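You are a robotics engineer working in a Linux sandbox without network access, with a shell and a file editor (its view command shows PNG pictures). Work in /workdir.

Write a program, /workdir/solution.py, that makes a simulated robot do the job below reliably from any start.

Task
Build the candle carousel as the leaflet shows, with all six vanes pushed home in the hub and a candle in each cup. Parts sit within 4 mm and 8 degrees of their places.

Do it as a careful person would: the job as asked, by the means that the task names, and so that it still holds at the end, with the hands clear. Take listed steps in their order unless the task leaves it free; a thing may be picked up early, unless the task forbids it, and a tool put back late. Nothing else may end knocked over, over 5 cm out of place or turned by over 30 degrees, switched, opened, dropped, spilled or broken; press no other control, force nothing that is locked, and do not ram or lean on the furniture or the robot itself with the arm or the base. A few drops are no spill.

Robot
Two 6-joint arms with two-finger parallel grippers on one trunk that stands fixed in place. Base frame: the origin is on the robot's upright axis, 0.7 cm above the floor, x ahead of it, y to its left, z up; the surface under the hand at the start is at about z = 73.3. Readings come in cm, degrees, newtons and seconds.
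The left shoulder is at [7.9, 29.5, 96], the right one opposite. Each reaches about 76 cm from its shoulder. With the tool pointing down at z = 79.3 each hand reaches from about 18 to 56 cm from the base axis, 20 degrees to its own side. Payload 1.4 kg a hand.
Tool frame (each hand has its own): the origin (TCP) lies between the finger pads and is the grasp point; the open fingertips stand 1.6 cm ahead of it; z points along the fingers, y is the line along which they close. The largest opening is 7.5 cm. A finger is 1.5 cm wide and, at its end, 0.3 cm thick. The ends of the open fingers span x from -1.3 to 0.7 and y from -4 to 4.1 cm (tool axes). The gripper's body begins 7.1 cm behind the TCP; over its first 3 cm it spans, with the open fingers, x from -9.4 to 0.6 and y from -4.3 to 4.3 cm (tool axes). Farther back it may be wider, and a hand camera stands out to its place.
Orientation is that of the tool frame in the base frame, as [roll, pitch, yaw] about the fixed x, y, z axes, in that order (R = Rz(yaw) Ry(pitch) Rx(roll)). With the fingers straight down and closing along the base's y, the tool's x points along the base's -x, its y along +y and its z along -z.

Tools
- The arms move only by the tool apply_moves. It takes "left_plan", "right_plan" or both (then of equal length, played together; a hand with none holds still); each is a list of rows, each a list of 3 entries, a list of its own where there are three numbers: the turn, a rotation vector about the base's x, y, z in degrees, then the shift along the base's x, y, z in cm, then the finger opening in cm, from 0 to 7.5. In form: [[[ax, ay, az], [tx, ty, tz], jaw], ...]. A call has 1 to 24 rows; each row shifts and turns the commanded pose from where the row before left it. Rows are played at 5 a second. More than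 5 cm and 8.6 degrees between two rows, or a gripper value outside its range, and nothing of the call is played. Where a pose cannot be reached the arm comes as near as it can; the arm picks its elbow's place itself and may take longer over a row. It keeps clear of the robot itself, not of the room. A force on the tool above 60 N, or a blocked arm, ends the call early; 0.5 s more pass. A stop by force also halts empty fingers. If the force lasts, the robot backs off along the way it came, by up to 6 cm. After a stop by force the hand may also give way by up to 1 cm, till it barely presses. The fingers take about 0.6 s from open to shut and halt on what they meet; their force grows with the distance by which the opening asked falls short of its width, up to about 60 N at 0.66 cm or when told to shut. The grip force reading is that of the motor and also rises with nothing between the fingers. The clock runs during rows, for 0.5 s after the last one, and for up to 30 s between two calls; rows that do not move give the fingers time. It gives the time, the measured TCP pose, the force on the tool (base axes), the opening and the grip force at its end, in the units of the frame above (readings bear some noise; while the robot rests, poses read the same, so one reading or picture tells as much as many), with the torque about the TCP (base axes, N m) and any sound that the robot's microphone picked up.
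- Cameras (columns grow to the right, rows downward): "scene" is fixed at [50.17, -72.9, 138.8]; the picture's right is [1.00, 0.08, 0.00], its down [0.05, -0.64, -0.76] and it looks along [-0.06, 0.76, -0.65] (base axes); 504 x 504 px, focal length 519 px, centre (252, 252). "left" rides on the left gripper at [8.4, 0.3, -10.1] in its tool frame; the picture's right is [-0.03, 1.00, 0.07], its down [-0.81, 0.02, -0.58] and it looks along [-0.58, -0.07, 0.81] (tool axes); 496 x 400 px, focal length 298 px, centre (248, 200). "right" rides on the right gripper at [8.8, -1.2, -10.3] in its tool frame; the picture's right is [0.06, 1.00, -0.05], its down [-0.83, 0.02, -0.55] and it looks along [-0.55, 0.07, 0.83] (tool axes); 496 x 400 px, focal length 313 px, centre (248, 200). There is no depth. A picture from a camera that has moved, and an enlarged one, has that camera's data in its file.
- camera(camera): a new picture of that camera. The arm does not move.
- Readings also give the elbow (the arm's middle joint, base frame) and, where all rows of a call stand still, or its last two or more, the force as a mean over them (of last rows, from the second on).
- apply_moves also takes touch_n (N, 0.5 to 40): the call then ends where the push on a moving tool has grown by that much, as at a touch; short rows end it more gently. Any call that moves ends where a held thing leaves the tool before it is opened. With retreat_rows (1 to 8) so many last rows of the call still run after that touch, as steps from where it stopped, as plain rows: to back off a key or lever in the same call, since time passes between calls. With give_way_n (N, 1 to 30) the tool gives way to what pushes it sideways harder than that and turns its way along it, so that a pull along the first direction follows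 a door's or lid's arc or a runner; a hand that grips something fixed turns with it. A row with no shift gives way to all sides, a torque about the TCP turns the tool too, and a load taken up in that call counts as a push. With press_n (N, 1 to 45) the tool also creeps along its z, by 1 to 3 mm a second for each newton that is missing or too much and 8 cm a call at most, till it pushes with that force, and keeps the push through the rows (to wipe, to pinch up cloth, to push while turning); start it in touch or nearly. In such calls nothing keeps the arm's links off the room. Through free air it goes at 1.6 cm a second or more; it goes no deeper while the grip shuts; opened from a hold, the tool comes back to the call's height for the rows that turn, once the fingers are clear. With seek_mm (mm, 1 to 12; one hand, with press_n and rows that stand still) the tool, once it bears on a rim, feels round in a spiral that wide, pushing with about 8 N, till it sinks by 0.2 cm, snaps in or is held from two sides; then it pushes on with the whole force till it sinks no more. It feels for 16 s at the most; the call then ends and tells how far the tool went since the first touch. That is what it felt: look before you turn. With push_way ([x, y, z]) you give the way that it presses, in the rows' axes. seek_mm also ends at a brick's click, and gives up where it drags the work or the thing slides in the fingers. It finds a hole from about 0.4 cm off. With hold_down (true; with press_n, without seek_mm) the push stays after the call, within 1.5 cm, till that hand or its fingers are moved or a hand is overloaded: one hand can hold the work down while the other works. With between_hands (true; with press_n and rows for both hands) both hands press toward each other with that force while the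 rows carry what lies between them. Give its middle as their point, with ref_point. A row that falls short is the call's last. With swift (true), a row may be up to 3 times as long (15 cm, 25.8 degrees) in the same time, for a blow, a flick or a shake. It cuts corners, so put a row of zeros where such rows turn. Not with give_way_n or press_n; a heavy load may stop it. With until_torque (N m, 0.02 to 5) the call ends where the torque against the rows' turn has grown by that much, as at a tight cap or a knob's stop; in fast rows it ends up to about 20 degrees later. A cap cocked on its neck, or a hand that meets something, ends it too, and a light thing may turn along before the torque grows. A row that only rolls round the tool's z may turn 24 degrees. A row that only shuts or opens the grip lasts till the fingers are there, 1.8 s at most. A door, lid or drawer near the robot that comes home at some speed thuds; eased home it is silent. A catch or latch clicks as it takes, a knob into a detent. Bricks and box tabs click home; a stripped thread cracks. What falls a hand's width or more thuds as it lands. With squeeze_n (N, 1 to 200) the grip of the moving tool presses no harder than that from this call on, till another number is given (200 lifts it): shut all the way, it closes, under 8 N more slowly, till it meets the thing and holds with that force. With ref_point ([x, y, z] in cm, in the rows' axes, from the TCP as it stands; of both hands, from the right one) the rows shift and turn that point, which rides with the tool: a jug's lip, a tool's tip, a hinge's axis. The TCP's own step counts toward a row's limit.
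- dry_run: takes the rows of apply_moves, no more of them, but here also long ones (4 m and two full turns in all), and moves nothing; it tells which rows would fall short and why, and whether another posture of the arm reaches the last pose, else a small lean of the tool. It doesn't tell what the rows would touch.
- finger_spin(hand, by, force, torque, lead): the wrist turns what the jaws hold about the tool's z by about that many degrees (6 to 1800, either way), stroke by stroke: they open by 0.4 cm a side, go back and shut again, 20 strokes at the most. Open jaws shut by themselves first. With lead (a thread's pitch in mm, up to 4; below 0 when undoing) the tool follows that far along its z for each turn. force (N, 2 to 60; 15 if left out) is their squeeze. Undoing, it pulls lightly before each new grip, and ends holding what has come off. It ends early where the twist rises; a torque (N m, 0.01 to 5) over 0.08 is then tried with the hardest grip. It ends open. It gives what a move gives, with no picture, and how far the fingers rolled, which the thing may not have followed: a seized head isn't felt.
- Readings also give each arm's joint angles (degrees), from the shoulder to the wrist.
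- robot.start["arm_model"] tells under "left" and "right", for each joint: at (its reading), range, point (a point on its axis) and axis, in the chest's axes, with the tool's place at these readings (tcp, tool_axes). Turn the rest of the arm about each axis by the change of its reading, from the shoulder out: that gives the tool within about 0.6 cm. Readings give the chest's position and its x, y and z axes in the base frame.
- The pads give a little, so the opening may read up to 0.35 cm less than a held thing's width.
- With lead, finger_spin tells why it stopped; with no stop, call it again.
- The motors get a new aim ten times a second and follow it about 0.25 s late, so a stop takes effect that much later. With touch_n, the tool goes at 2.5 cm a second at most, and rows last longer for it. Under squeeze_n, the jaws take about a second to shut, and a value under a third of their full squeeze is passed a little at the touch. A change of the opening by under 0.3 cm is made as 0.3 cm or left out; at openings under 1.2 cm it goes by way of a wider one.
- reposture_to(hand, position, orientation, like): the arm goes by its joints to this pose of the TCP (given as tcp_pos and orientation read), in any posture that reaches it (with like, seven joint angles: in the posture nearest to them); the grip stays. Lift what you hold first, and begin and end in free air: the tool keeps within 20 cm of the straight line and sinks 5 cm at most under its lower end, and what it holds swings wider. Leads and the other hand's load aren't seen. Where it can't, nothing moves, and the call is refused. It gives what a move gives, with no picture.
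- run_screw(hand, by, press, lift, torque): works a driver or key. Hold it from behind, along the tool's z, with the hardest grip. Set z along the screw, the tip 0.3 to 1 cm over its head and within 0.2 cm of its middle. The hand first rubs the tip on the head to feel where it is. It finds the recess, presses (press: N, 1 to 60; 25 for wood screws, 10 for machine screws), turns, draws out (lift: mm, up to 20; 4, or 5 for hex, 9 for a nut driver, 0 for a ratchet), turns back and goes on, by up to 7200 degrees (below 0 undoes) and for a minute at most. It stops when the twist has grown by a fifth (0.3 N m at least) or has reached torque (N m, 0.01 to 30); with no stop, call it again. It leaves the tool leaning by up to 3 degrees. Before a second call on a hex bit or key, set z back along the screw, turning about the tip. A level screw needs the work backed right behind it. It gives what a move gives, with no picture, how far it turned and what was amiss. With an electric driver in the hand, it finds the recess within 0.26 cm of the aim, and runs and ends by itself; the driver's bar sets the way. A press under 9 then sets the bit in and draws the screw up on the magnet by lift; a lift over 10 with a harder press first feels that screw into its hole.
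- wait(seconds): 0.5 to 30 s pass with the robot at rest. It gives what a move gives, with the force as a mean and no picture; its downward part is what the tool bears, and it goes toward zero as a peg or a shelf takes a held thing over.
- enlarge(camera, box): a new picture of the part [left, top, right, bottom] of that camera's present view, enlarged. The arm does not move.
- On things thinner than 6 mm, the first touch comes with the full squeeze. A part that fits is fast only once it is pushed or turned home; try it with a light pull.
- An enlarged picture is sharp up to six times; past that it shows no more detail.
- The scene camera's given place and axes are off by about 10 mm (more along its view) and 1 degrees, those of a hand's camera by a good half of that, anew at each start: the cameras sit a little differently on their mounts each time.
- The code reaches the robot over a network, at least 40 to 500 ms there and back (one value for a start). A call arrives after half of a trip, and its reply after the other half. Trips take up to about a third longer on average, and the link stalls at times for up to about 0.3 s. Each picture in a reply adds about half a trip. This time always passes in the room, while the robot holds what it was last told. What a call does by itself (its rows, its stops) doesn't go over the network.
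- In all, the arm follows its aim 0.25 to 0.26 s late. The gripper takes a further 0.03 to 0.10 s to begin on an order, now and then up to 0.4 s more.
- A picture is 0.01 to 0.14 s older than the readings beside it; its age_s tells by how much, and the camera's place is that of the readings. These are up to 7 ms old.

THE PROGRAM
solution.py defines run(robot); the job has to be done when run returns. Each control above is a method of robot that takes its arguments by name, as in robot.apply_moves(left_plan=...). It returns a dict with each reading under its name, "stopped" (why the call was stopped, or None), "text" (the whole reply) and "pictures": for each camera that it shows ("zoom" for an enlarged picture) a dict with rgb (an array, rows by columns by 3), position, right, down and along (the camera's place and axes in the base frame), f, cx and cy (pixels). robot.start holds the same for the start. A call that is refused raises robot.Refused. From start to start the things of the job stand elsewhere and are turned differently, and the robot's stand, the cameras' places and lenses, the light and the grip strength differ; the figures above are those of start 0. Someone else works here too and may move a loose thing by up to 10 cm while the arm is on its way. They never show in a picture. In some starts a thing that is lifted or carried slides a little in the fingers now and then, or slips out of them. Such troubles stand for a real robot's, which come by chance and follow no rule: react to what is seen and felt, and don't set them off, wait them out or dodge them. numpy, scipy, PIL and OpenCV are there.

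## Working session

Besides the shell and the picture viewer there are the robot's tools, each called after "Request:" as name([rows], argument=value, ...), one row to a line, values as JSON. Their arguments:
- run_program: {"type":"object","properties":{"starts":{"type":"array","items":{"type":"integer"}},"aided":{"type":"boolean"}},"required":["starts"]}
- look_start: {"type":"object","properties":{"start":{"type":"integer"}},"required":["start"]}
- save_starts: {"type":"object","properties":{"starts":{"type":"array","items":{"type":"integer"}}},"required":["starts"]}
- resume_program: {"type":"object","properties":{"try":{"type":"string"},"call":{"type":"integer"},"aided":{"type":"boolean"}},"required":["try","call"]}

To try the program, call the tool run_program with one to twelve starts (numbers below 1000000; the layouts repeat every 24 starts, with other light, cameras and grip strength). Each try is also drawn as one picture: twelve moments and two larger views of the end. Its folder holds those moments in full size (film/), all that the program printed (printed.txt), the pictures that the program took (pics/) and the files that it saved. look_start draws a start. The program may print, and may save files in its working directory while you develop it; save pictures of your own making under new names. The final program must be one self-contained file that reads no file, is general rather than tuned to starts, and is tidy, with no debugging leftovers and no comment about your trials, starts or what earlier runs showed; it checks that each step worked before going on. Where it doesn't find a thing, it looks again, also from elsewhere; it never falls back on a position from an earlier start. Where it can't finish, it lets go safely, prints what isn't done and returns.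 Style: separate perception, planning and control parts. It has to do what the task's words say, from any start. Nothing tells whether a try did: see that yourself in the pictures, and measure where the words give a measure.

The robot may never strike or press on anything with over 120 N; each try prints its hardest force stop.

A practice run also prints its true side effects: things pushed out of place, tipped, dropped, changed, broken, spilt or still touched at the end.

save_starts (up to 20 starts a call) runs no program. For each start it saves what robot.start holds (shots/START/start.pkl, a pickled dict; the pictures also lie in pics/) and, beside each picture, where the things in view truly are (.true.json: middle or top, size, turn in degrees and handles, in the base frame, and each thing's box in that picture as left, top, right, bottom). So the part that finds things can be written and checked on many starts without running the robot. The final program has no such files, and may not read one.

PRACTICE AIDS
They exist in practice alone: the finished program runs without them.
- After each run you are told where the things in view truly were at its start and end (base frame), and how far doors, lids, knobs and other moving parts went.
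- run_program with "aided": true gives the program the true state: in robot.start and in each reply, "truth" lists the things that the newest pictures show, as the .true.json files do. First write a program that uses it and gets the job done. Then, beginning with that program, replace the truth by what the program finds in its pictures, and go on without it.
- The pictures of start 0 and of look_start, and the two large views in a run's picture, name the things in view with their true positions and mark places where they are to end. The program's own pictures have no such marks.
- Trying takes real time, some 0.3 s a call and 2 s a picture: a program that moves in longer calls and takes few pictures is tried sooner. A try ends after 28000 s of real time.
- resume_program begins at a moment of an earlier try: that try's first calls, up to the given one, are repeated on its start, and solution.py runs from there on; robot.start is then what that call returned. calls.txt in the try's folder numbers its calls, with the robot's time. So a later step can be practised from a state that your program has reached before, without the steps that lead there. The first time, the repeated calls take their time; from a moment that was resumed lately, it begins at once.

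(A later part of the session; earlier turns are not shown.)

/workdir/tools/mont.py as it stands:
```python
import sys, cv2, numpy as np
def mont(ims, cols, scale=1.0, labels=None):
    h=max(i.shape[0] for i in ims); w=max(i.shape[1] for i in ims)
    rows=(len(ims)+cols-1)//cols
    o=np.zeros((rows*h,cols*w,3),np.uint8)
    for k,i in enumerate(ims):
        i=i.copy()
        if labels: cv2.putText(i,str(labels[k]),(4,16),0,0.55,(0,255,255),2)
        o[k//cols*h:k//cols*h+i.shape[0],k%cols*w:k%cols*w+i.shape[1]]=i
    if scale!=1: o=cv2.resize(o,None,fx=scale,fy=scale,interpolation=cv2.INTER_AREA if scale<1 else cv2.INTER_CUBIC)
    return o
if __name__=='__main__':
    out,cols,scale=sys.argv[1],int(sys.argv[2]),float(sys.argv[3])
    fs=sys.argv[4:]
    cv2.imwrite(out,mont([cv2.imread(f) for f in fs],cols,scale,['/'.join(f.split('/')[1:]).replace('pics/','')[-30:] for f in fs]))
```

```bash
cd /workdir && ls runs/004_start1 runs/004_start1/pics; head -c 5000 runs/004_start1/printed.txt; cat runs/004_start1/calls.txt; python3 tools/mont.py v/a.png 2 1.5 $(ls runs/004_start1/pics/*zoom.png | head -4);  python3 tools/mont.py v/b.png 3 1.2 $(ls runs/004_start1/pics/*zoom.png | tail -6)
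```

```text
runs/004_start1:
calls.txt
film
film.png
pics
printed.txt
solution.py

runs/004_start1/pics:
000_left.json
000_left.png
000_right.json
000_right.png
000_scene.json
000_scene.png
001_zoom.json
001_zoom.png
002_zoom.json
002_zoom.png
003_zoom.json
003_zoom.png
004_zoom.json
004_zoom.png
005_zoom.json
005_zoom.png
006_zoom.json
006_zoom.png
007_zoom.json
007_zoom.png
008_zoom.json
008_zoom.png
009_zoom.json
009_zoom.png
010_zoom.json
010_zoom.png
dict_keys(['stopped', 'text', 'time_s', 'left_tcp_pos', 'left_orientation', 'left_ft_force', 'left_ft_torque', 'left_grip_width', 'left_grasp_force', 'left_joint angles', 'left_elbow', 'right_tcp_pos', 'right_orientation', 'right_ft_force', 'right_ft_torque', 'right_grip_width', 'right_grasp_force', 'right_joint angles', 'right_elbow', 'chest position', 'chest axes', 'truth', 'pictures', 'arm_model'])
[{'name': 'carousel turntable', 'centre': [60.9, 23.2, 84.4], 'size': [8.9, 8.9, 18.7], 'yaw': 29.0, 'tilt': 0, 'foot_top_z': [75.1, 93.8]}, {'name': 'carousel post', 'centre': [63.0, 40.2, 83.5], 'size': [1.6, 1.6, 16.1], 'yaw': 161.0, 'tilt': 0, 'foot_top_z': [75.4, 91.5]}, {'name': 'carousel post', 'centre': [62.7, 34.4, 83.5], 'size': [1.6, 1.6, 16.1], 'yaw': 178.0, 'tilt': 0, 'foot_top_z': [75.4, 91.5]}, {'name': 'carousel bridge', 'centre': [41.1, 15.7, 75.6], 'size': [16.6, 2.5, 1.2], 'yaw': 82.0, 'tilt': 0, 'foot_top_z': [75.1, 76.2]}, {'name': 'vane hub', 'centre': [49.0, 27.5, 77.4], 'size': [5.0, 5.8, 4.7], 'yaw': -74.0, 'tilt': 0, 'foot_top_z': [75.1, 79.8]}, {'name': 'carousel vane', 'centre': [40.1, -14.2, 75.7], 'size': [11.2, 3.8, 2.2], 'yaw': 113.0, 'tilt': 14, 'foot_top_z': [74.1, 77.2]}, {'name': 'carousel vane', 'centre': [50.7, -12.9, 76.9], 'size': [11.2, 3.8, 2.2], 'yaw': -93.0, 'tilt': 0, 'foot_top_z':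 [75.8, 78.0]}, {'name': 'carousel vane', 'centre': [59.4, -13.3, 76.9], 'size': [11.2, 3.8, 2.2], 'yaw': 87.0, 'tilt': 0, 'foot_top_z': [75.8, 78.0]}, {'name': 'carousel vane', 'centre': [40.1, -33.3, 75.9], 'size': [11.2, 3.8, 2.2], 'yaw': -101.0, 'tilt': 15, 'foot_top_z': [73.5, 78.2]}, {'name': 'carousel vane', 'centre': [50.9, -25.9, 76.8], 'size': [11.2, 3.8, 2.2], 'yaw': 81.0, 'tilt': 17, 'foot_top_z': [75.0, 78.6]}, {'name': 'carousel vane', 'centre': [59.3, -36.3, 75.5], 'size': [11.2, 3.8, 2.2], 'yaw': -45.0, 'tilt': 3, 'foot_top_z': [74.2, 76.9]}, {'name': 'carousel candle', 'centre': [53.7, 38.9, 77.7], 'size': [1.7, 1.7, 5.3], 'yaw': -66.0, 'tilt': 0, 'foot_top_z': [75.1, 80.4]}, {'name': 'carousel candle', 'centre': [42.0, 26.4, 77.7], 'size': [1.7, 1.7, 5.3], 'yaw': 1.0, 'tilt': 0, 'foot_top_z': [75.1, 80.4]}, {'name': 'carousel candle', 'centre': [46.5, 33.0, 77.7], 'size': [1.7, 1.7, 5.3], 'yaw': 36.0, 'tilt': 0, 'foot_top_z': [75.1, 80.4]}, {'name': 'carousel candle', 'centre': [66.5, 32.7, 77.7], 'size': [1.7, 1.7, 5.3], 'yaw': -178.0, 'tilt': 0, 'foot_top_z': [75.1, 80.4]}]
['Refused', 'start']
l1 {'position': array([ 14.76,   5.31, 183.47]), 'right': array([-0.1808, -0.9835,  0.    ]), 'down': array([-0.9401,  0.1728, -0.2939]), 'along': array([ 0.2891, -0.0531, -0.9558]), 'f': 2376.4, 'cx': 823.6, 'cy': 1118.6, 'age_s': 0.049, 'rgb': (504, 504, 3)}
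l2 {'position': array([ 14.76,   5.31, 183.47]), 'right': array([-0.1808, -0.9835,  0.    ]), 'down': array([-0.9401,  0.1728, -0.2939]), 'along': array([ 0.2891, -0.0531, -0.9558]), 'f': 2376.4, 'cx': 331.9, 'cy': 1118.6, 'age_s': 0.034, 'rgb': (504, 504, 3)}
l3 {'position': array([ 14.76,   5.31, 183.47]), 'right': array([-0.1808, -0.9835,  0.    ]), 'down': array([-0.9401,  0.1728, -0.2939]), 'along': array([ 0.2891, -0.0531, -0.9558]), 'f': 2435.9, 'cx': 800.1, 'cy': 863.1, 'age_s': 0.023, 'rgb': (504, 504, 3)}
l4 {'position': array([ 14.76,   5.31, 183.47]), 'right': array([-0.1808, -0.9835,  0.    ]), 'down': array([-0.9401,  0.1728, -0.2939]), 'along': array([ 0.2891, -0.0531, -0.9558]), 'f': 2435.9, 'cx': 359.1, 'cy': 863.1, 'age_s': 0.046, 'rgb': (504, 504, 3)}
base {'position': array([ 14.76,   5.31, 183.47]), 'right': array([-0.1808, -0.9835,  0.    ]), 'down': array([-0.9401,  0.1728, -0.2939]), 'along': array([ 0.2891, -0.0531, -0.9558]), 'f': 2376.4, 'cx': 368.8, 'cy': 350.3, 'age_s': 0.048, 'rgb': (504, 504, 3)}
left {'position': array([ 14.76,   5.31, 183.47]), 'right': array([-0.1808, -0.9835,  0.    ]), 'down': array([-0.9401,  0.1728, -0.2939]), 'along': array([ 0.2891, -0.0531, -0.9558]), 'f': 1771.5, 'cx': 765.2, 'cy': 261.2, 'age_s': 0.037, 'rgb': (504, 504, 3)}
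hub {'position': array([ 14.76,   5.31, 183.47]), 'right': array([-0.1808, -0.9835,  0.    ]), 'down': array([-0.9401,  0.1728, -0.2939]), 'along': array([ 0.2891, -0.0531, -0.9558]), 'f': 3247.8, 'cx': 1024.8, 'cy': 58.8, 'age_s': 0.032, 'rgb': (504, 504, 3)}
vanes {'position': array([ 14.76,   5.31, 183.47]), 'right': array([-0.1808, -0.9835,  0.    ]), 'down': array([-0.9401,  0.1728, -0.2939]), 'along': array([ 0.2891, -0.0531, -0.9558]), 'f': 2435.9, 'cx': -81.9, 'cy': 422.1, 'age_s': 0.031, 'rgb': (504, 504, 3)}
vanes2 {'position': array([ 14.76,   5.31, 183.47]), 'right': array([-0.1808, -0.9835,  0.    ]), 'down': array([-0.9401,  0.1728, -0.2939]), 'along': array([ 0.2891, -0.0531, -0.9558]), 'f': 1771.5, 'cx': -242.8, 'cy': 352.8, 'age_s': 0.047, 'rgb': (504, 504, 3)}
br {'position': array([ 14.76,   5.31, 183.47]), 'right': array([-0.1808, -0.9835,  0.    ]), 'down': array([-0.9401,  0.1728, -0.2939]), 'along': array([ 0.2891, -0.0531 0.1 s enlarge
2 0.4 s enlarge
3 0.7 s enlarge
4 1.0 s enlarge
5 1.3 s enlarge
6 1.6 s enlarge
7 1.9 s enlarge
8 2.2 s enlarge
9 2.6 s enlarge
10 2.9 s enlarge
```

View /workdir/v/a.png

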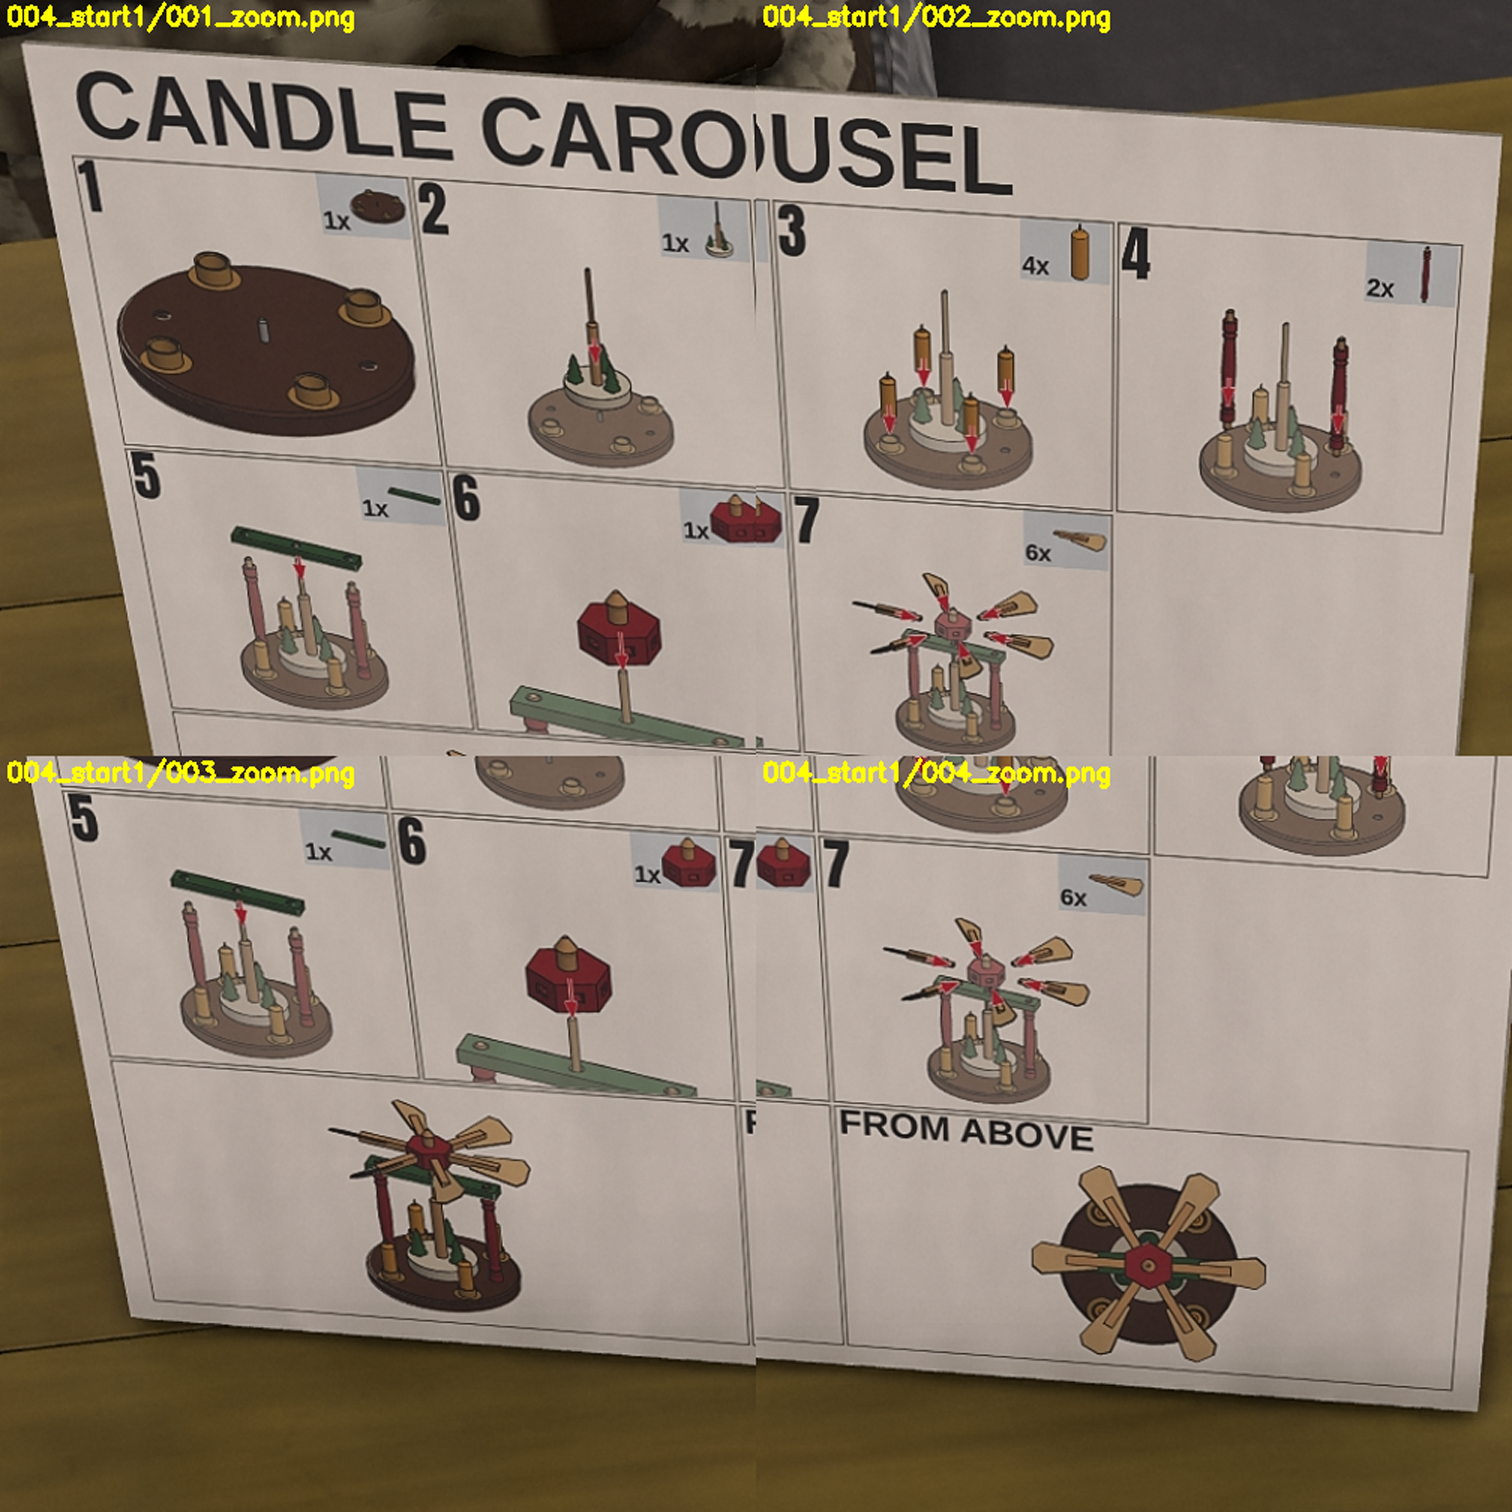

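View /workdir/v/b.png

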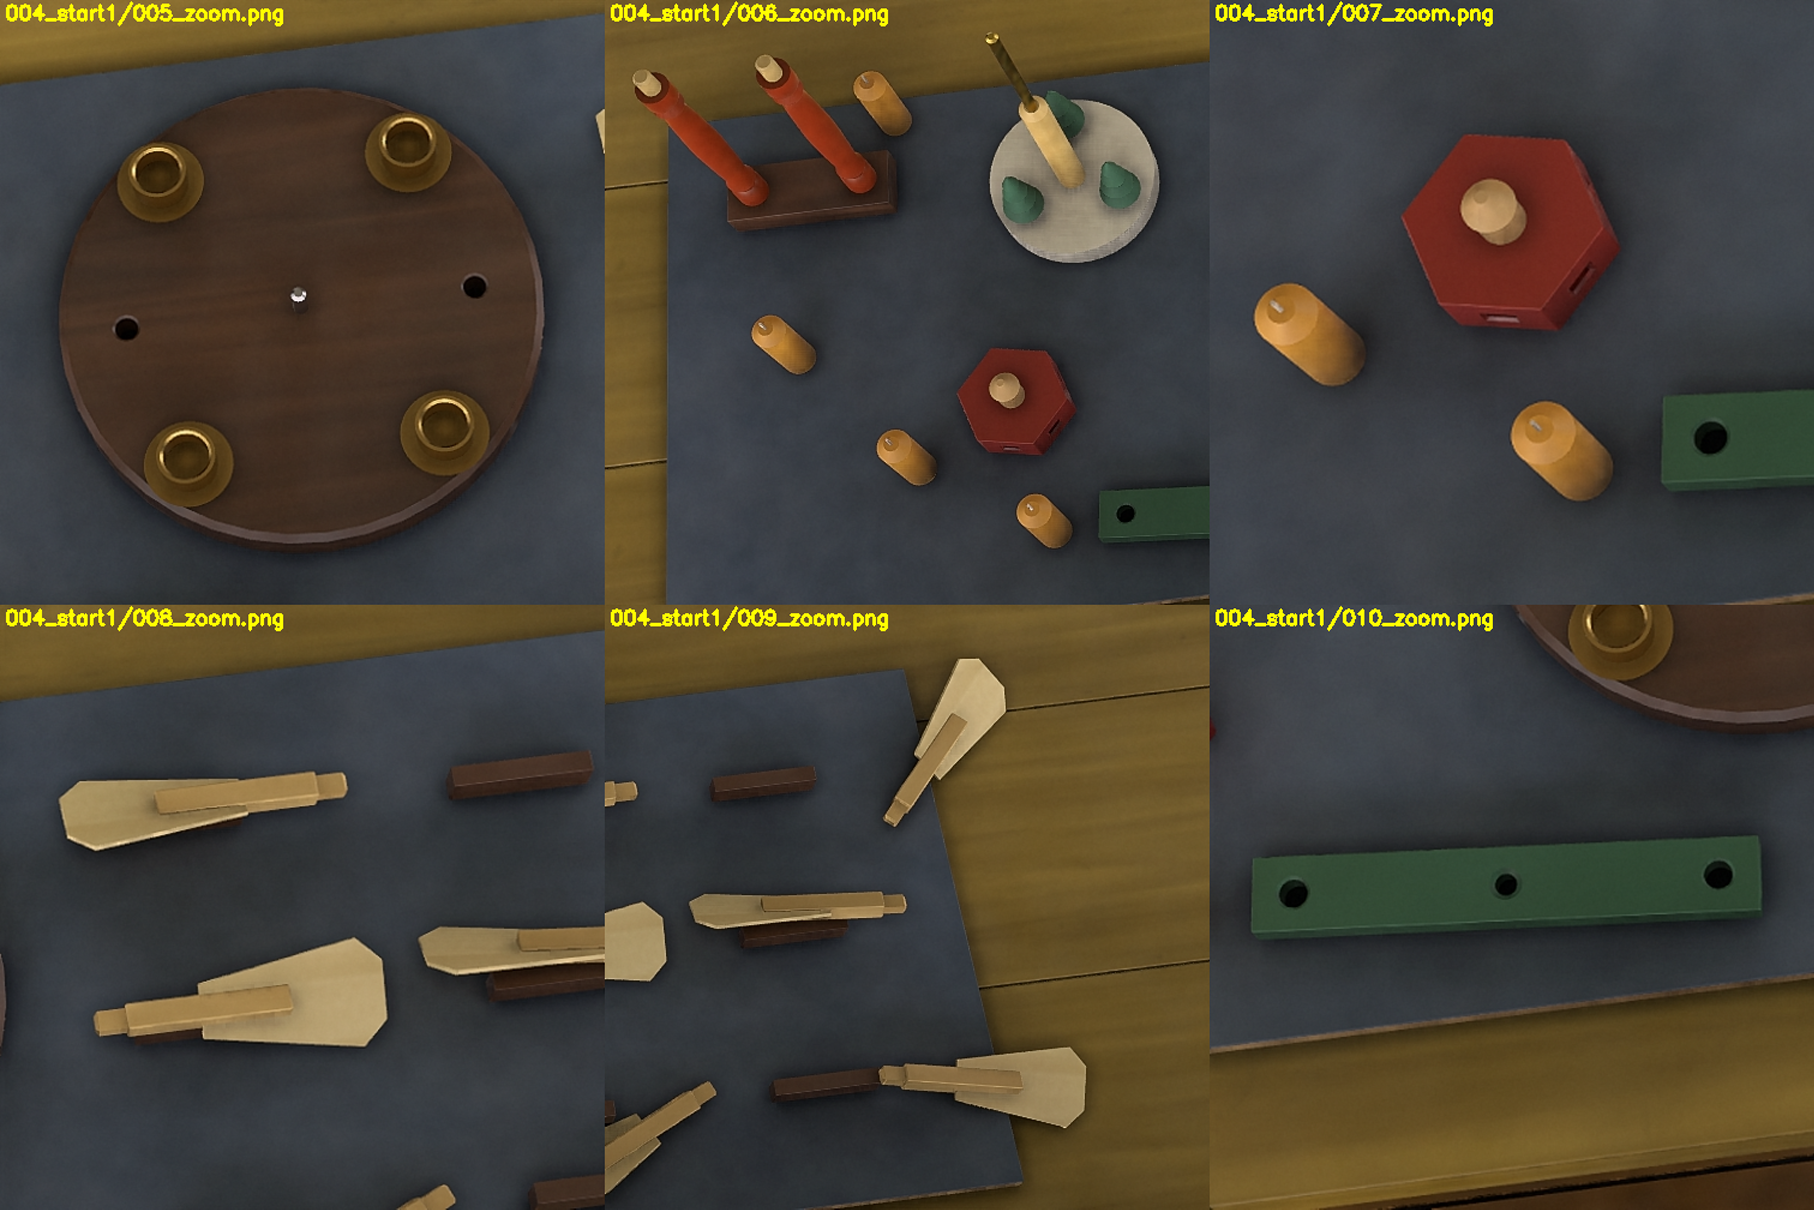

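```bash
cd /workdir && cat > tools/tab.py <<'E'
import json,glob,pickle,sys
for s in map(int,sys.argv[1:]):
    th={}
    for f in glob.glob(f'shots/{s}/pics/*.true.json'):
        for t in json.load(open(f))['things']:
            th[(t['name'],tuple(t['centre']))]=t
    d=pickle.load(open(f'shots/{s}/start.pkl','rb'))
    p=d['pictures']
    print('==',s,'cam',p['scene']['position'].round(0),p['scene']['f'],p['left']['f'],p['right']['f'])
    out={}
    for (n,c),t in th.items():
        n=n.split()[-1]
        out.setdefault(n+str(max(t['size'])),[]).append('%.0f,%.0f'%c[:2]+(' y%d'%t['yaw'] if n in('vane','bridge','board') else '')+(' t%d'%t['tilt'] if t['tilt'] else '')+(' z%.1f'%t['foot_top_z'][0] if n=='hub' else ''))
    print('  '+' | '.join(k+' '+'; '.join(v) for k,v in out.items()))
E
python3 tools/tab.py $(seq 0 23)
```

```text
== 0 cam [ 50. -73. 139.] 519.4 297.5 312.8
  turntable18.0 55,24 | post15.5 53,41; 54,36 | bridge15.9 29,28 y99 | hub5.6 37,26 z74.1 | vane10.8 33,-6 y84 t47; 40,-15 y5 t14; 57,-10 y-85; 40,-35 y87 t13; 50,-24 y-85; 61,-29 y148 t14 | candle5.1 48,38; 43,39; 29,46; 45,36 | board77.8 47,7 y-85
== 1 cam [ 15.   5. 183.] 386.6 277.9 322.4
  turntable18.7 61,23 | post16.1 63,40; 63,34 | bridge16.6 41,16 y82 | hub5.8 49,28 z75.1 | vane11.2 40,-14 y113 t14; 51,-13 y-93; 59,-13 y87; 40,-33 y-101 t15; 51,-26 y81 t17; 59,-36 y-45 t3 | candle5.3 54,39; 42,26; 46,33; 66,33
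== 2 cam [  7.  14. 178.] 467.8 270.4 272.4
  turntable19.4 52,9 | post16.7 57,29; 57,24 | bridge17.2 31,-19 y84 | hub6.0 42,14 z74.2 | vane11.6 29,6 y80 t46; 44,-25 y-94; 53,-26 y-94; 33,-43 y-59 t13; 44,-43 y-113 t14; 52,-40 y-94 | candle5.5 54,20; 41,32; 54,33; 43,20 | board83.8 45,-6 y-94
== 3 cam [ 30.  27. 181.] 570.1 303.9 322.2
  turntable18.3 61,12 | post15.7 65,28; 65,23 | bridge16.2 42,3 y85 | hub5.6 50,15 z74.6 | vane11.0 36,-13 y88 t41; 51,-23 y-95; 62,-22 y17 t27; 37,-41 y-52 t10; 50,-36 y-95; 58,-37 y-95 | candle5.2 50,22; 44,27; 69,17; 43,32 | board79.0 53,-5 y-95
== 4 cam [ 13.  39. 175.] 493.7 312.8 329.9
  turntable18.4 48,32 | post15.8 49,49; 50,44 | bridge16.3 33,16 y91 | hub5.7 38,26 z74.4 | vane11.0 31,-5 y72 t8; 46,-4 y-84; 58,-5 y-18 t45; 38,-24 y36 t14; 47,-18 y-84; 59,-16 y112 t8 | candle5.2 51,54; 56,48; 24,40; 42,40 | board79.7 44,14 y-84
== 5 cam [ 16. -18. 184.] 507.3 296.7 305.4
  turntable19.1 47,18 | post16.4 49,36; 50,30 | bridge16.9 30,5 y94 | hub5.9 35,18 z75.8 | vane11.5 30,-17 y-84 t14; 25,-3 y83 t48; 49,-17 y107 t14; 32,-32 y-60 t4; 40,-36 y-84 t14; 53,-36 y-92 t33 | candle5.4 30,42; 52,38; 27,16; 54,28 | board82.7 42,-0 y-86
== 6 cam [ 14.  27. 180.] 537.3 281.5 333.1
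  turntable18.6 50,17 | post16.0 53,35; 53,29 | bridge16.5 36,2 y95 | hub5.8 40,22 z74.1 | vane11.2 58,-18 y-8 t34; 43,-18 y133 t6; 31,-13 y-81 t7; 35,-32 y137 t14; 51,-30 y90 t166; 60,-39 y141 t14 | candle5.3 34,36; 35,41; 55,37; 44,39
== 7 cam [ 20.  23. 179.] 431.7 304.2 276.2
  turntable18.7 53,29 | post16.1 54,47; 54,42 | bridge16.6 37,41 y90 | hub5.8 42,30 z75.5 | vane11.2 40,-7 y14 t7; 55,-2 y-164 t14; 66,-16 y-121 t31; 42,-26 y-101 t48; 50,-21 y-85; 58,-20 y-85 | candle5.3 43,49; 46,48; 42,36; 36,11 | board80.9 47,11 y-85
== 8 cam [ 12. -22. 179.] 563.6 306.5 274.0
  turntable18.7 56,18 | post16.1 55,36; 56,30 | bridge16.6 33,-6 y94 t27 | hub5.8 41,14 z75.4 | vane11.2 40,-19 y-86; 49,-18 y-86; 66,-33 y-84 t41; 39,-33 y-152 t26; 50,-32 y-86; 57,-35 y111 t14 | candle5.3 31,14; 38,36; 57,27; 50,24 | board81.0 48,-0 y-86
== 9 cam [ 17.  33. 174.] 472.6 303.8 330.0
  turntable19.3 44,26 | post16.6 49,45; 49,39 | bridge17.1 25,-2 y-90 | hub6.0 35,29 z74.0 | vane11.6 33,-11 y-81 t14; 38,-11 y93; 47,-10 y-91; 25,-24 y179 t22; 40,-23 y65 t10; 49,-21 y56 t31 | candle5.5 35,41; 25,46; 31,47; 43,35 | base19.9 42,9
== 10 cam [  6.  22. 214.] 586.0 318.0 287.0
  turntable19.2 56,18 | post16.6 62,37; 61,31 | bridge17.1 35,14 y-79 | hub6.0 48,17 z74.9 | vane11.6 38,-17 y-95; 32,-10 y-90 t7; 54,-23 y-27 t166; 35,-30 y115 t14; 46,-32 y-95; 57,-35 y4 t14 | candle5.5 48,36; 61,27; 40,26; 56,41
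== 11 cam [ 21. -29. 178.] 548.4 295.1 329.8
  turntable18.6 53,22 | post16.0 57,35; 57,29 | bridge16.5 38,5 y85 | hub5.7 45,16 z75.4 | vane11.1 34,-17 y131 t13; 49,-18 y-88; 59,-14 y15 t28; 37,-36 y179 t12; 40,-26 y-3 t14; 61,-33 y31 t12 | candle5.3 65,18 t84; 33,41; 36,33; 62,24
== 12 cam [  4.  -2. 176.] 528.4 308.7 266.4
  turntable18.5 50,28 | post16.0 52,43; 52,38 | bridge16.4 34,13 y93 | hub5.7 39,27 z74.9 | vane11.1 34,-13 y-45 t14; 47,-12 y99; 63,-10 y-87 t39; 35,-24 y172 t26; 48,-26 y78; 56,-24 y-85 | candle5.3 37,41; 52,48; 46,47; 30,17
== 13 cam [ 21. -14. 175.] 550.3 298.1 325.0
  turntable18.5 48,31 | post16.0 57,42; 57,37 | bridge16.4 33,16 y82 | hub5.7 37,32 z74.3 | vane11.1 34,-7 y-93 t1; 28,5 y-92 t12; 55,-7 y-4 t22; 31,-24 y-67 t14; 41,-23 y-96; 50,-24 y-96 | candle5.3 51,37; 33,38; 32,51 | board80.3 44,9 y-96 | base19.1 47,8
== 14 cam [-10. -93. 227.] 692.4 317.8 275.9
  turntable18.9 53,16 | post16.3 55,34; 55,28 | bridge16.8 34,-4 y-66 | hub5.8 35,18 z75.7 | vane11.4 37,-23 y163 t39; 50,-20 y55 t14; 62,-22 y-79 t14; 35,-40 y95 t14; 47,-34 y-88; 57,-40 y51 t14 | candle5.4 60,18; 49,34; 58,24; 48,39 | board81.8 46,-2 y-88
== 15 cam [ 13.  21. 188.] 445.3 299.5 272.7
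  turntable18.1 50,28 | post15.6 54,44; 54,38 | bridge16.0 30,6 y-83 | hub5.6 39,33 z74.8 | vane10.9 28,-9 y-34 t12; 43,-12 y51 t14; 52,-9 y95; 34,-21 y88; 42,-28 y-79 t9; 51,-22 y-92 | candle5.1 61,51; 30,49; 57,41; 32,46
== 16 cam [ 27.   2. 186.] 393.7 266.3 324.0
  turntable18.9 55,21 | post16.3 56,42; 57,36 | bridge16.8 34,19 y71 | hub5.9 44,25 z75.2 | vane11.4 41,-11 y-168 t31; 52,-13 y-85; 58,-10 y-81 t4; 44,-26 y-93; 53,-27 y-85; 63,-30 y-176 t14 | candle5.4 41,43; 65,14; 62,30; 49,48
== 17 cam [  9.  -9. 182.] 409.2 302.6 313.2
  turntable18.4 60,20 | post15.8 62,37; 62,31 | bridge16.3 39,2 y67 | hub5.7 46,23 z75.5 | vane11.0 33,-21 y-85 t15; 50,-15 y-94; 58,-16 y-94; 38,-33 y-29 t14; 48,-29 y-94; 57,-30 y66 | candle5.2 39,34; 38,45; 61,44; 41,18
== 18 cam [ 12.   6. 212.] 656.6 292.6 301.2
  turntable17.9 57,24 | post15.4 60,41; 60,36 | bridge15.9 37,22 y-101 | hub5.6 48,21 z74.3 | vane10.8 34,3 y129 t28; 35,-21 y82 t46; 53,-14 y174 t14; 42,-22 y82; 51,-25 y81; 59,-23 y-90 | candle5.1 36,50; 54,46; 54,50; 46,45 | board77.7 50,8 y-90
== 19 cam [  4. -27. 210.] 686.2 325.5 306.3
  turntable18.5 49,21 | post15.9 49,38; 50,32 | bridge16.4 32,8 y86 | hub5.7 36,23 z75.8 | vane11.1 31,-13 y117 t14; 43,-15 y-87; 52,-15 y-87; 35,-32 y9 t4; 44,-29 y-87; 55,-31 y-10 t14 | candle5.2 56,38; 49,43; 24,42; 42,42 | board80.1 42,3 y-87
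== 20 cam [ 32. -21. 184.] 463.9 278.0 294.1
  turntable19.3 52,23 | post16.6 56,42; 56,36 | bridge17.1 30,31 y-76 t15 | hub6.0 39,24 z75.8 | vane11.6 55,-14 y-21 t5; 34,14 y179 t11; 64,-10 y113 t14; 39,-34 y113 t14; 53,-29 y-89 t14; 61,-35 y-67 t9 | candle5.5 34,6; 41,33; 61,41; 60,28 | board83.5 49,5 y-86
== 21 cam [ 17. -25. 178.] 552.8 268.0 272.7
  turntable18.1 51,24 | post15.6 53,41; 53,36 | bridge16.1 30,18 y99 | hub5.6 41,27 z75.0 | vane10.9 34,-10 y88; 43,-9 y-162 t20; 58,-13 y-100 t47; 33,-24 y-118 t4; 42,-24 y-92; 53,-30 y86 t14 | candle5.1 39,38; 56,34; 47,49; 47,35 | board78.6 43,7 y-92
== 22 cam [ 16. -34. 213.] 692.4 318.9 268.9
  turntable18.6 66,22 | post16.0 67,36; 67,31 | bridge16.5 43,11 y-90 | hub5.8 53,16 z74.0 | vane11.2 40,-13 y-32 t26; 52,-16 y-96; 61,-16 y-96; 39,-35 y-144 t12; 51,-30 y-96; 63,-29 y-103 t14 | candle5.3 51,32; 48,41; 49,24; 53,36 | board80.5 54,3 y-96
== 23 cam [ 21.  -3. 182.] 505.0 296.7 326.1
  turntable19.2 52,26 | post16.5 52,45; 52,39 | bridge17.0 26,21 y-96 t20 | hub5.9 40,26 z75.7 | vane11.5 31,-14 y6 t4; 42,-9 y99 t1; 51,-10 y-90; 33,-26 y-62; 42,-25 y-90; 51,-26 y-53 t9 | candle5.4 27,40; 56,33; 27,51; 56,45 | board83.1 42,8 y-90
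```

```bash
cd /workdir
cat > solution.py <<'E'
import numpy as np, cv2, pickle, time
def run(robot):
    def show(r,tag):
        print(tag, 'real %.1f'%(time.time()-t0), r.get('time_s'), r['left_tcp_pos'], r['left_orientation'], r['left_ft_force'], r['left_grip_width'], r['left_joint angles'], r['stopped'], list(r['pictures'].keys()))
    t0=time.time()
    show(robot.start,'start')
    Z=[0,0,0]
    r=robot.apply_moves(left_plan=[[Z,Z,7.5]]); show(r,'zero'); print(r['text']); print(r.keys())
    r=robot.apply_moves(left_plan=[[Z,[0,0,3],7.5]]); show(r,'z+3')
    r=robot.apply_moves(left_plan=[[Z,Z,7.5]]); show(r,'zero')
    r=robot.apply_moves(left_plan=[[Z,Z,7.5]]); show(r,'zero')
    r=robot.apply_moves(left_plan=[[Z,[4,0,0],7.5]]*2); show(r,'x+8')
    r=robot.wait(seconds=1); show(r,'wait')
    for ax in range(3):
        for sgn in (1,-1):
            for k in range(8):
                d=[0,0,0]; d[ax]=0.15*sgn
                r=robot.apply_moves(left_plan=[[Z,d,7.5]]); show(r,'d%d%+d'%(ax,sgn))
    r=robot.camera(camera='left'); print(r['text'], r.keys(), time.time()-t0)
    r=robot.dry_run(left_plan=[[Z,[40,0,0],7.5]]); print(r['text'], r.keys(), time.time()-t0)
E
```

```text
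(no output)
```

Request:
run_program(starts=[0], aided=true)

```text
start 0: the program ran to its end; ended at 44 s after 56 calls; force stops 0; side effects: none; picture: runs/005_start0/film.png
truly, at the start (base frame, cm): carousel turntable middle [55.2, 24.5, 83.1], turned -83.0 degrees; carousel post middle [53.4, 41.2, 82.2], turned 11.0 degrees; carousel post middle [53.9, 35.7, 82.2], turned -108.0 degrees; carousel bridge middle [28.6, 27.5, 73.8], turned 99.0 degrees; vane hub middle [36.7, 26.3, 76.4], turned 78.0 degrees; carousel vane middle [32.6, -5.6, 74.0], turned 84.0 degrees; carousel vane middle [40.0, -14.8, 74.7], turned 5.0 degrees; carousel vane middle [57.4, -10.1, 75.9], turned -85.0 degrees; carousel vane middle [40.0, -34.6, 74.4], turned 87.0 degrees; carousel vane middle [50.3, -24.3, 75.9], turned -85.0 degrees; carousel vane middle [61.4, -29.1, 74.7], turned 148.0 degrees; carousel candle middle [48.1, 38.1, 76.7], turned 125.0 degrees; carousel candle middle [42.7, 38.6, 76.7], turned -53.0 degrees; carousel candle middle [29.1, 46.3, 75.8], turned 71.0 degrees; carousel candle middle [44.8, 35.7, 76.7], turned -78.0 degrees; carousel project board middle [47.4, 6.7, 74.5], turned -85.0 degrees
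truly, at the end (base frame, cm): carousel turntable middle [55.2, 24.5, 83.1], turned -83.0 degrees; carousel post middle [53.4, 41.2, 82.2], turned 11.0 degrees; carousel post middle [53.9, 35.7, 82.2], turned -108.0 degrees; carousel bridge middle [28.6, 27.5, 73.8], turned 99.0 degrees; vane hub middle [36.7, 26.3, 76.4], turned 78.0 degrees; carousel vane middle [32.6, -5.6, 74.0], turned 84.0 degrees; carousel vane middle [40.0, -14.8, 74.7], turned 5.0 degrees; carousel vane middle [57.4, -10.1, 75.9], turned -85.0 degrees; carousel vane middle [40.0, -34.6, 74.4], turned 87.0 degrees; carousel vane middle [50.3, -24.3, 75.9], turned -85.0 degrees; carousel vane middle [61.4, -29.1, 74.7], turned 148.0 degrees; carousel candle middle [48.1, 38.1, 76.7], turned 125.0 degrees; carousel candle middle [42.7, 38.6, 76.7], turned -53.0 degrees; carousel candle middle [29.1, 46.3, 75.8], turned 71.0 degrees; carousel candle middle [44.8, 35.7, 76.7], turned -78.0 degrees; carousel base middle [50.2, 7.0, 75.7], turned -85.0 degrees
 [38.39, 22.59, 100.17] [179.5, 0.0, 179.6] [-1.1, 0.9, -2.9] 7.49 [11.7, 23.9, 0.0, 70.6, 85.6, 90.5, 11.2] None []
d2+1 real 19.4 32.9 [38.57, 22.56, 100.37] [179.6, 0.5, 179.6] [-1.3, 0.8, -3.6] 7.49 [11.7, 23.9, 0.0, 70.0, 85.6, 90.5, 11.2] None []
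d2+1 real 19.8 33.7 [38.76, 22.52, 100.58] [179.7, 1.1, 179.6] [-2.6, 1.0, -3.3] 7.49 [11.6, 23.9, 0.0, 69.5, 85.6, 90.5, 11.2] None []
d2+1 real 20.4 34.5 [38.86, 22.52, 100.72] [179.7, 1.4, 179.6] [-2.6, 1.6, -4.2] 7.49 [11.6, 23.9, 0.0, 69.2, 85.6, 90.5, 11.2] None []
d2+1 real 20.8 35.3 [38.86, 22.52, 100.73] [179.7, 1.4, 179.6] [-2.1, 0.3, -3.6] 7.49 [11.6, 23.9, 0.0, 69.1, 85.7, 90.5, 11.2] None []
d2+1 real 21.3 36.1 [38.99, 22.49, 100.87] [179.8, 1.8, 179.5] [-3.4, 1.6, -3.6] 7.49 [11.6, 23.8, 0.0, 68.7, 85.7, 90.5, 11.2] None []
d2+1 real 21.7 36.9 [38.99, 22.48, 100.88] [179.8, 1.9, 179.5] [-0.9, -0.3, -3.3] 7.49 [11.6, 23.9, 0.0, 68.7, 85.7, 90.5, 11.2] None []
d2+1 real 22.1 37.7 [39.01, 22.47, 100.9] [179.8, 1.9, 179.5] [-3.1, 1.4, -4.3] 7.49 [11.7, 23.8, 0.0, 68.7, 85.7, 90.5, 11.2] None []
d2-1 real 22.5 38.5 [39.01, 22.47, 100.91] [179.8, 1.9, 179.5] [0.3, 0.7, -1.4] 7.49 [11.7, 23.9, 0.0, 68.6, 85.7, 90.5, 11.2] None []
d2-1 real 23.0 39.3 [39.02, 22.47, 100.9] [179.8, 1.9, 179.5] [-0.9, 0.9, -2.3] 7.49 [11.7, 23.9, 0.0, 68.6, 85.7, 90.5, 11.2] None []
d2-1 real 23.5 40.1 [39.03, 22.47, 100.9] [179.8, 1.9, 179.5] [3.2, 0.5, 0.1] 7.49 [11.7, 23.9, 0.0, 68.6, 85.6, 90.5, 11.2] None []
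d2-1 real 23.9 40.9 [38.91, 22.49, 100.75] [179.8, 1.5, 179.5] [5.9, -0.7, 1.7] 7.49 [11.7, 23.9, 0.0, 69.0, 85.6, 90.5, 11.2] None []
d2-1 real 24.4 41.7 [38.91, 22.5, 100.74] [179.8, 1.5, 179.5] [5.6, 0.5, 2.8] 7.49 [11.6, 23.9, 0.0, 69.1, 85.6, 90.5, 11.2] None []
d2-1 real 24.8 42.5 [38.77, 22.53, 100.52] [179.7, 1.1, 179.5] [4.6, -0.3, 1.4] 7.49 [11.6, 23.9, 0.0, 69.6, 85.5, 90.5, 11.2] None []
d2-1 real 25.2 43.3 [38.59, 22.56, 100.32] [179.6, 0.5, 179.5] [6.3, -1.8, 3.1] 7.49 [11.6, 23.9, 0.0, 70.2, 85.5, 90.5, 11.2] None []
d2-1 real 25.7 44.1 [38.53, 22.57, 100.21] [179.5, 0.3, 179.5] [6.3, -0.6, 2.2] 7.49 [11.6, 23.9, 0.0, 70.5, 85.4, 90.5, 11.2] None []
taken dict_keys(['stopped', 'text', 'taken', 'truth', 'pictures']) 26.111939191818237
left hand would fall short: row 1 (row 1: joint 4 at its end (1 is at the shoulder); short by 37.4 cm and 0.0 degrees; no clear posture reaches the last pose from here) dict_keys(['stopped', 'text', 'left hand would fall short', 'truth', 'pictures']) 26.26066017150879
```

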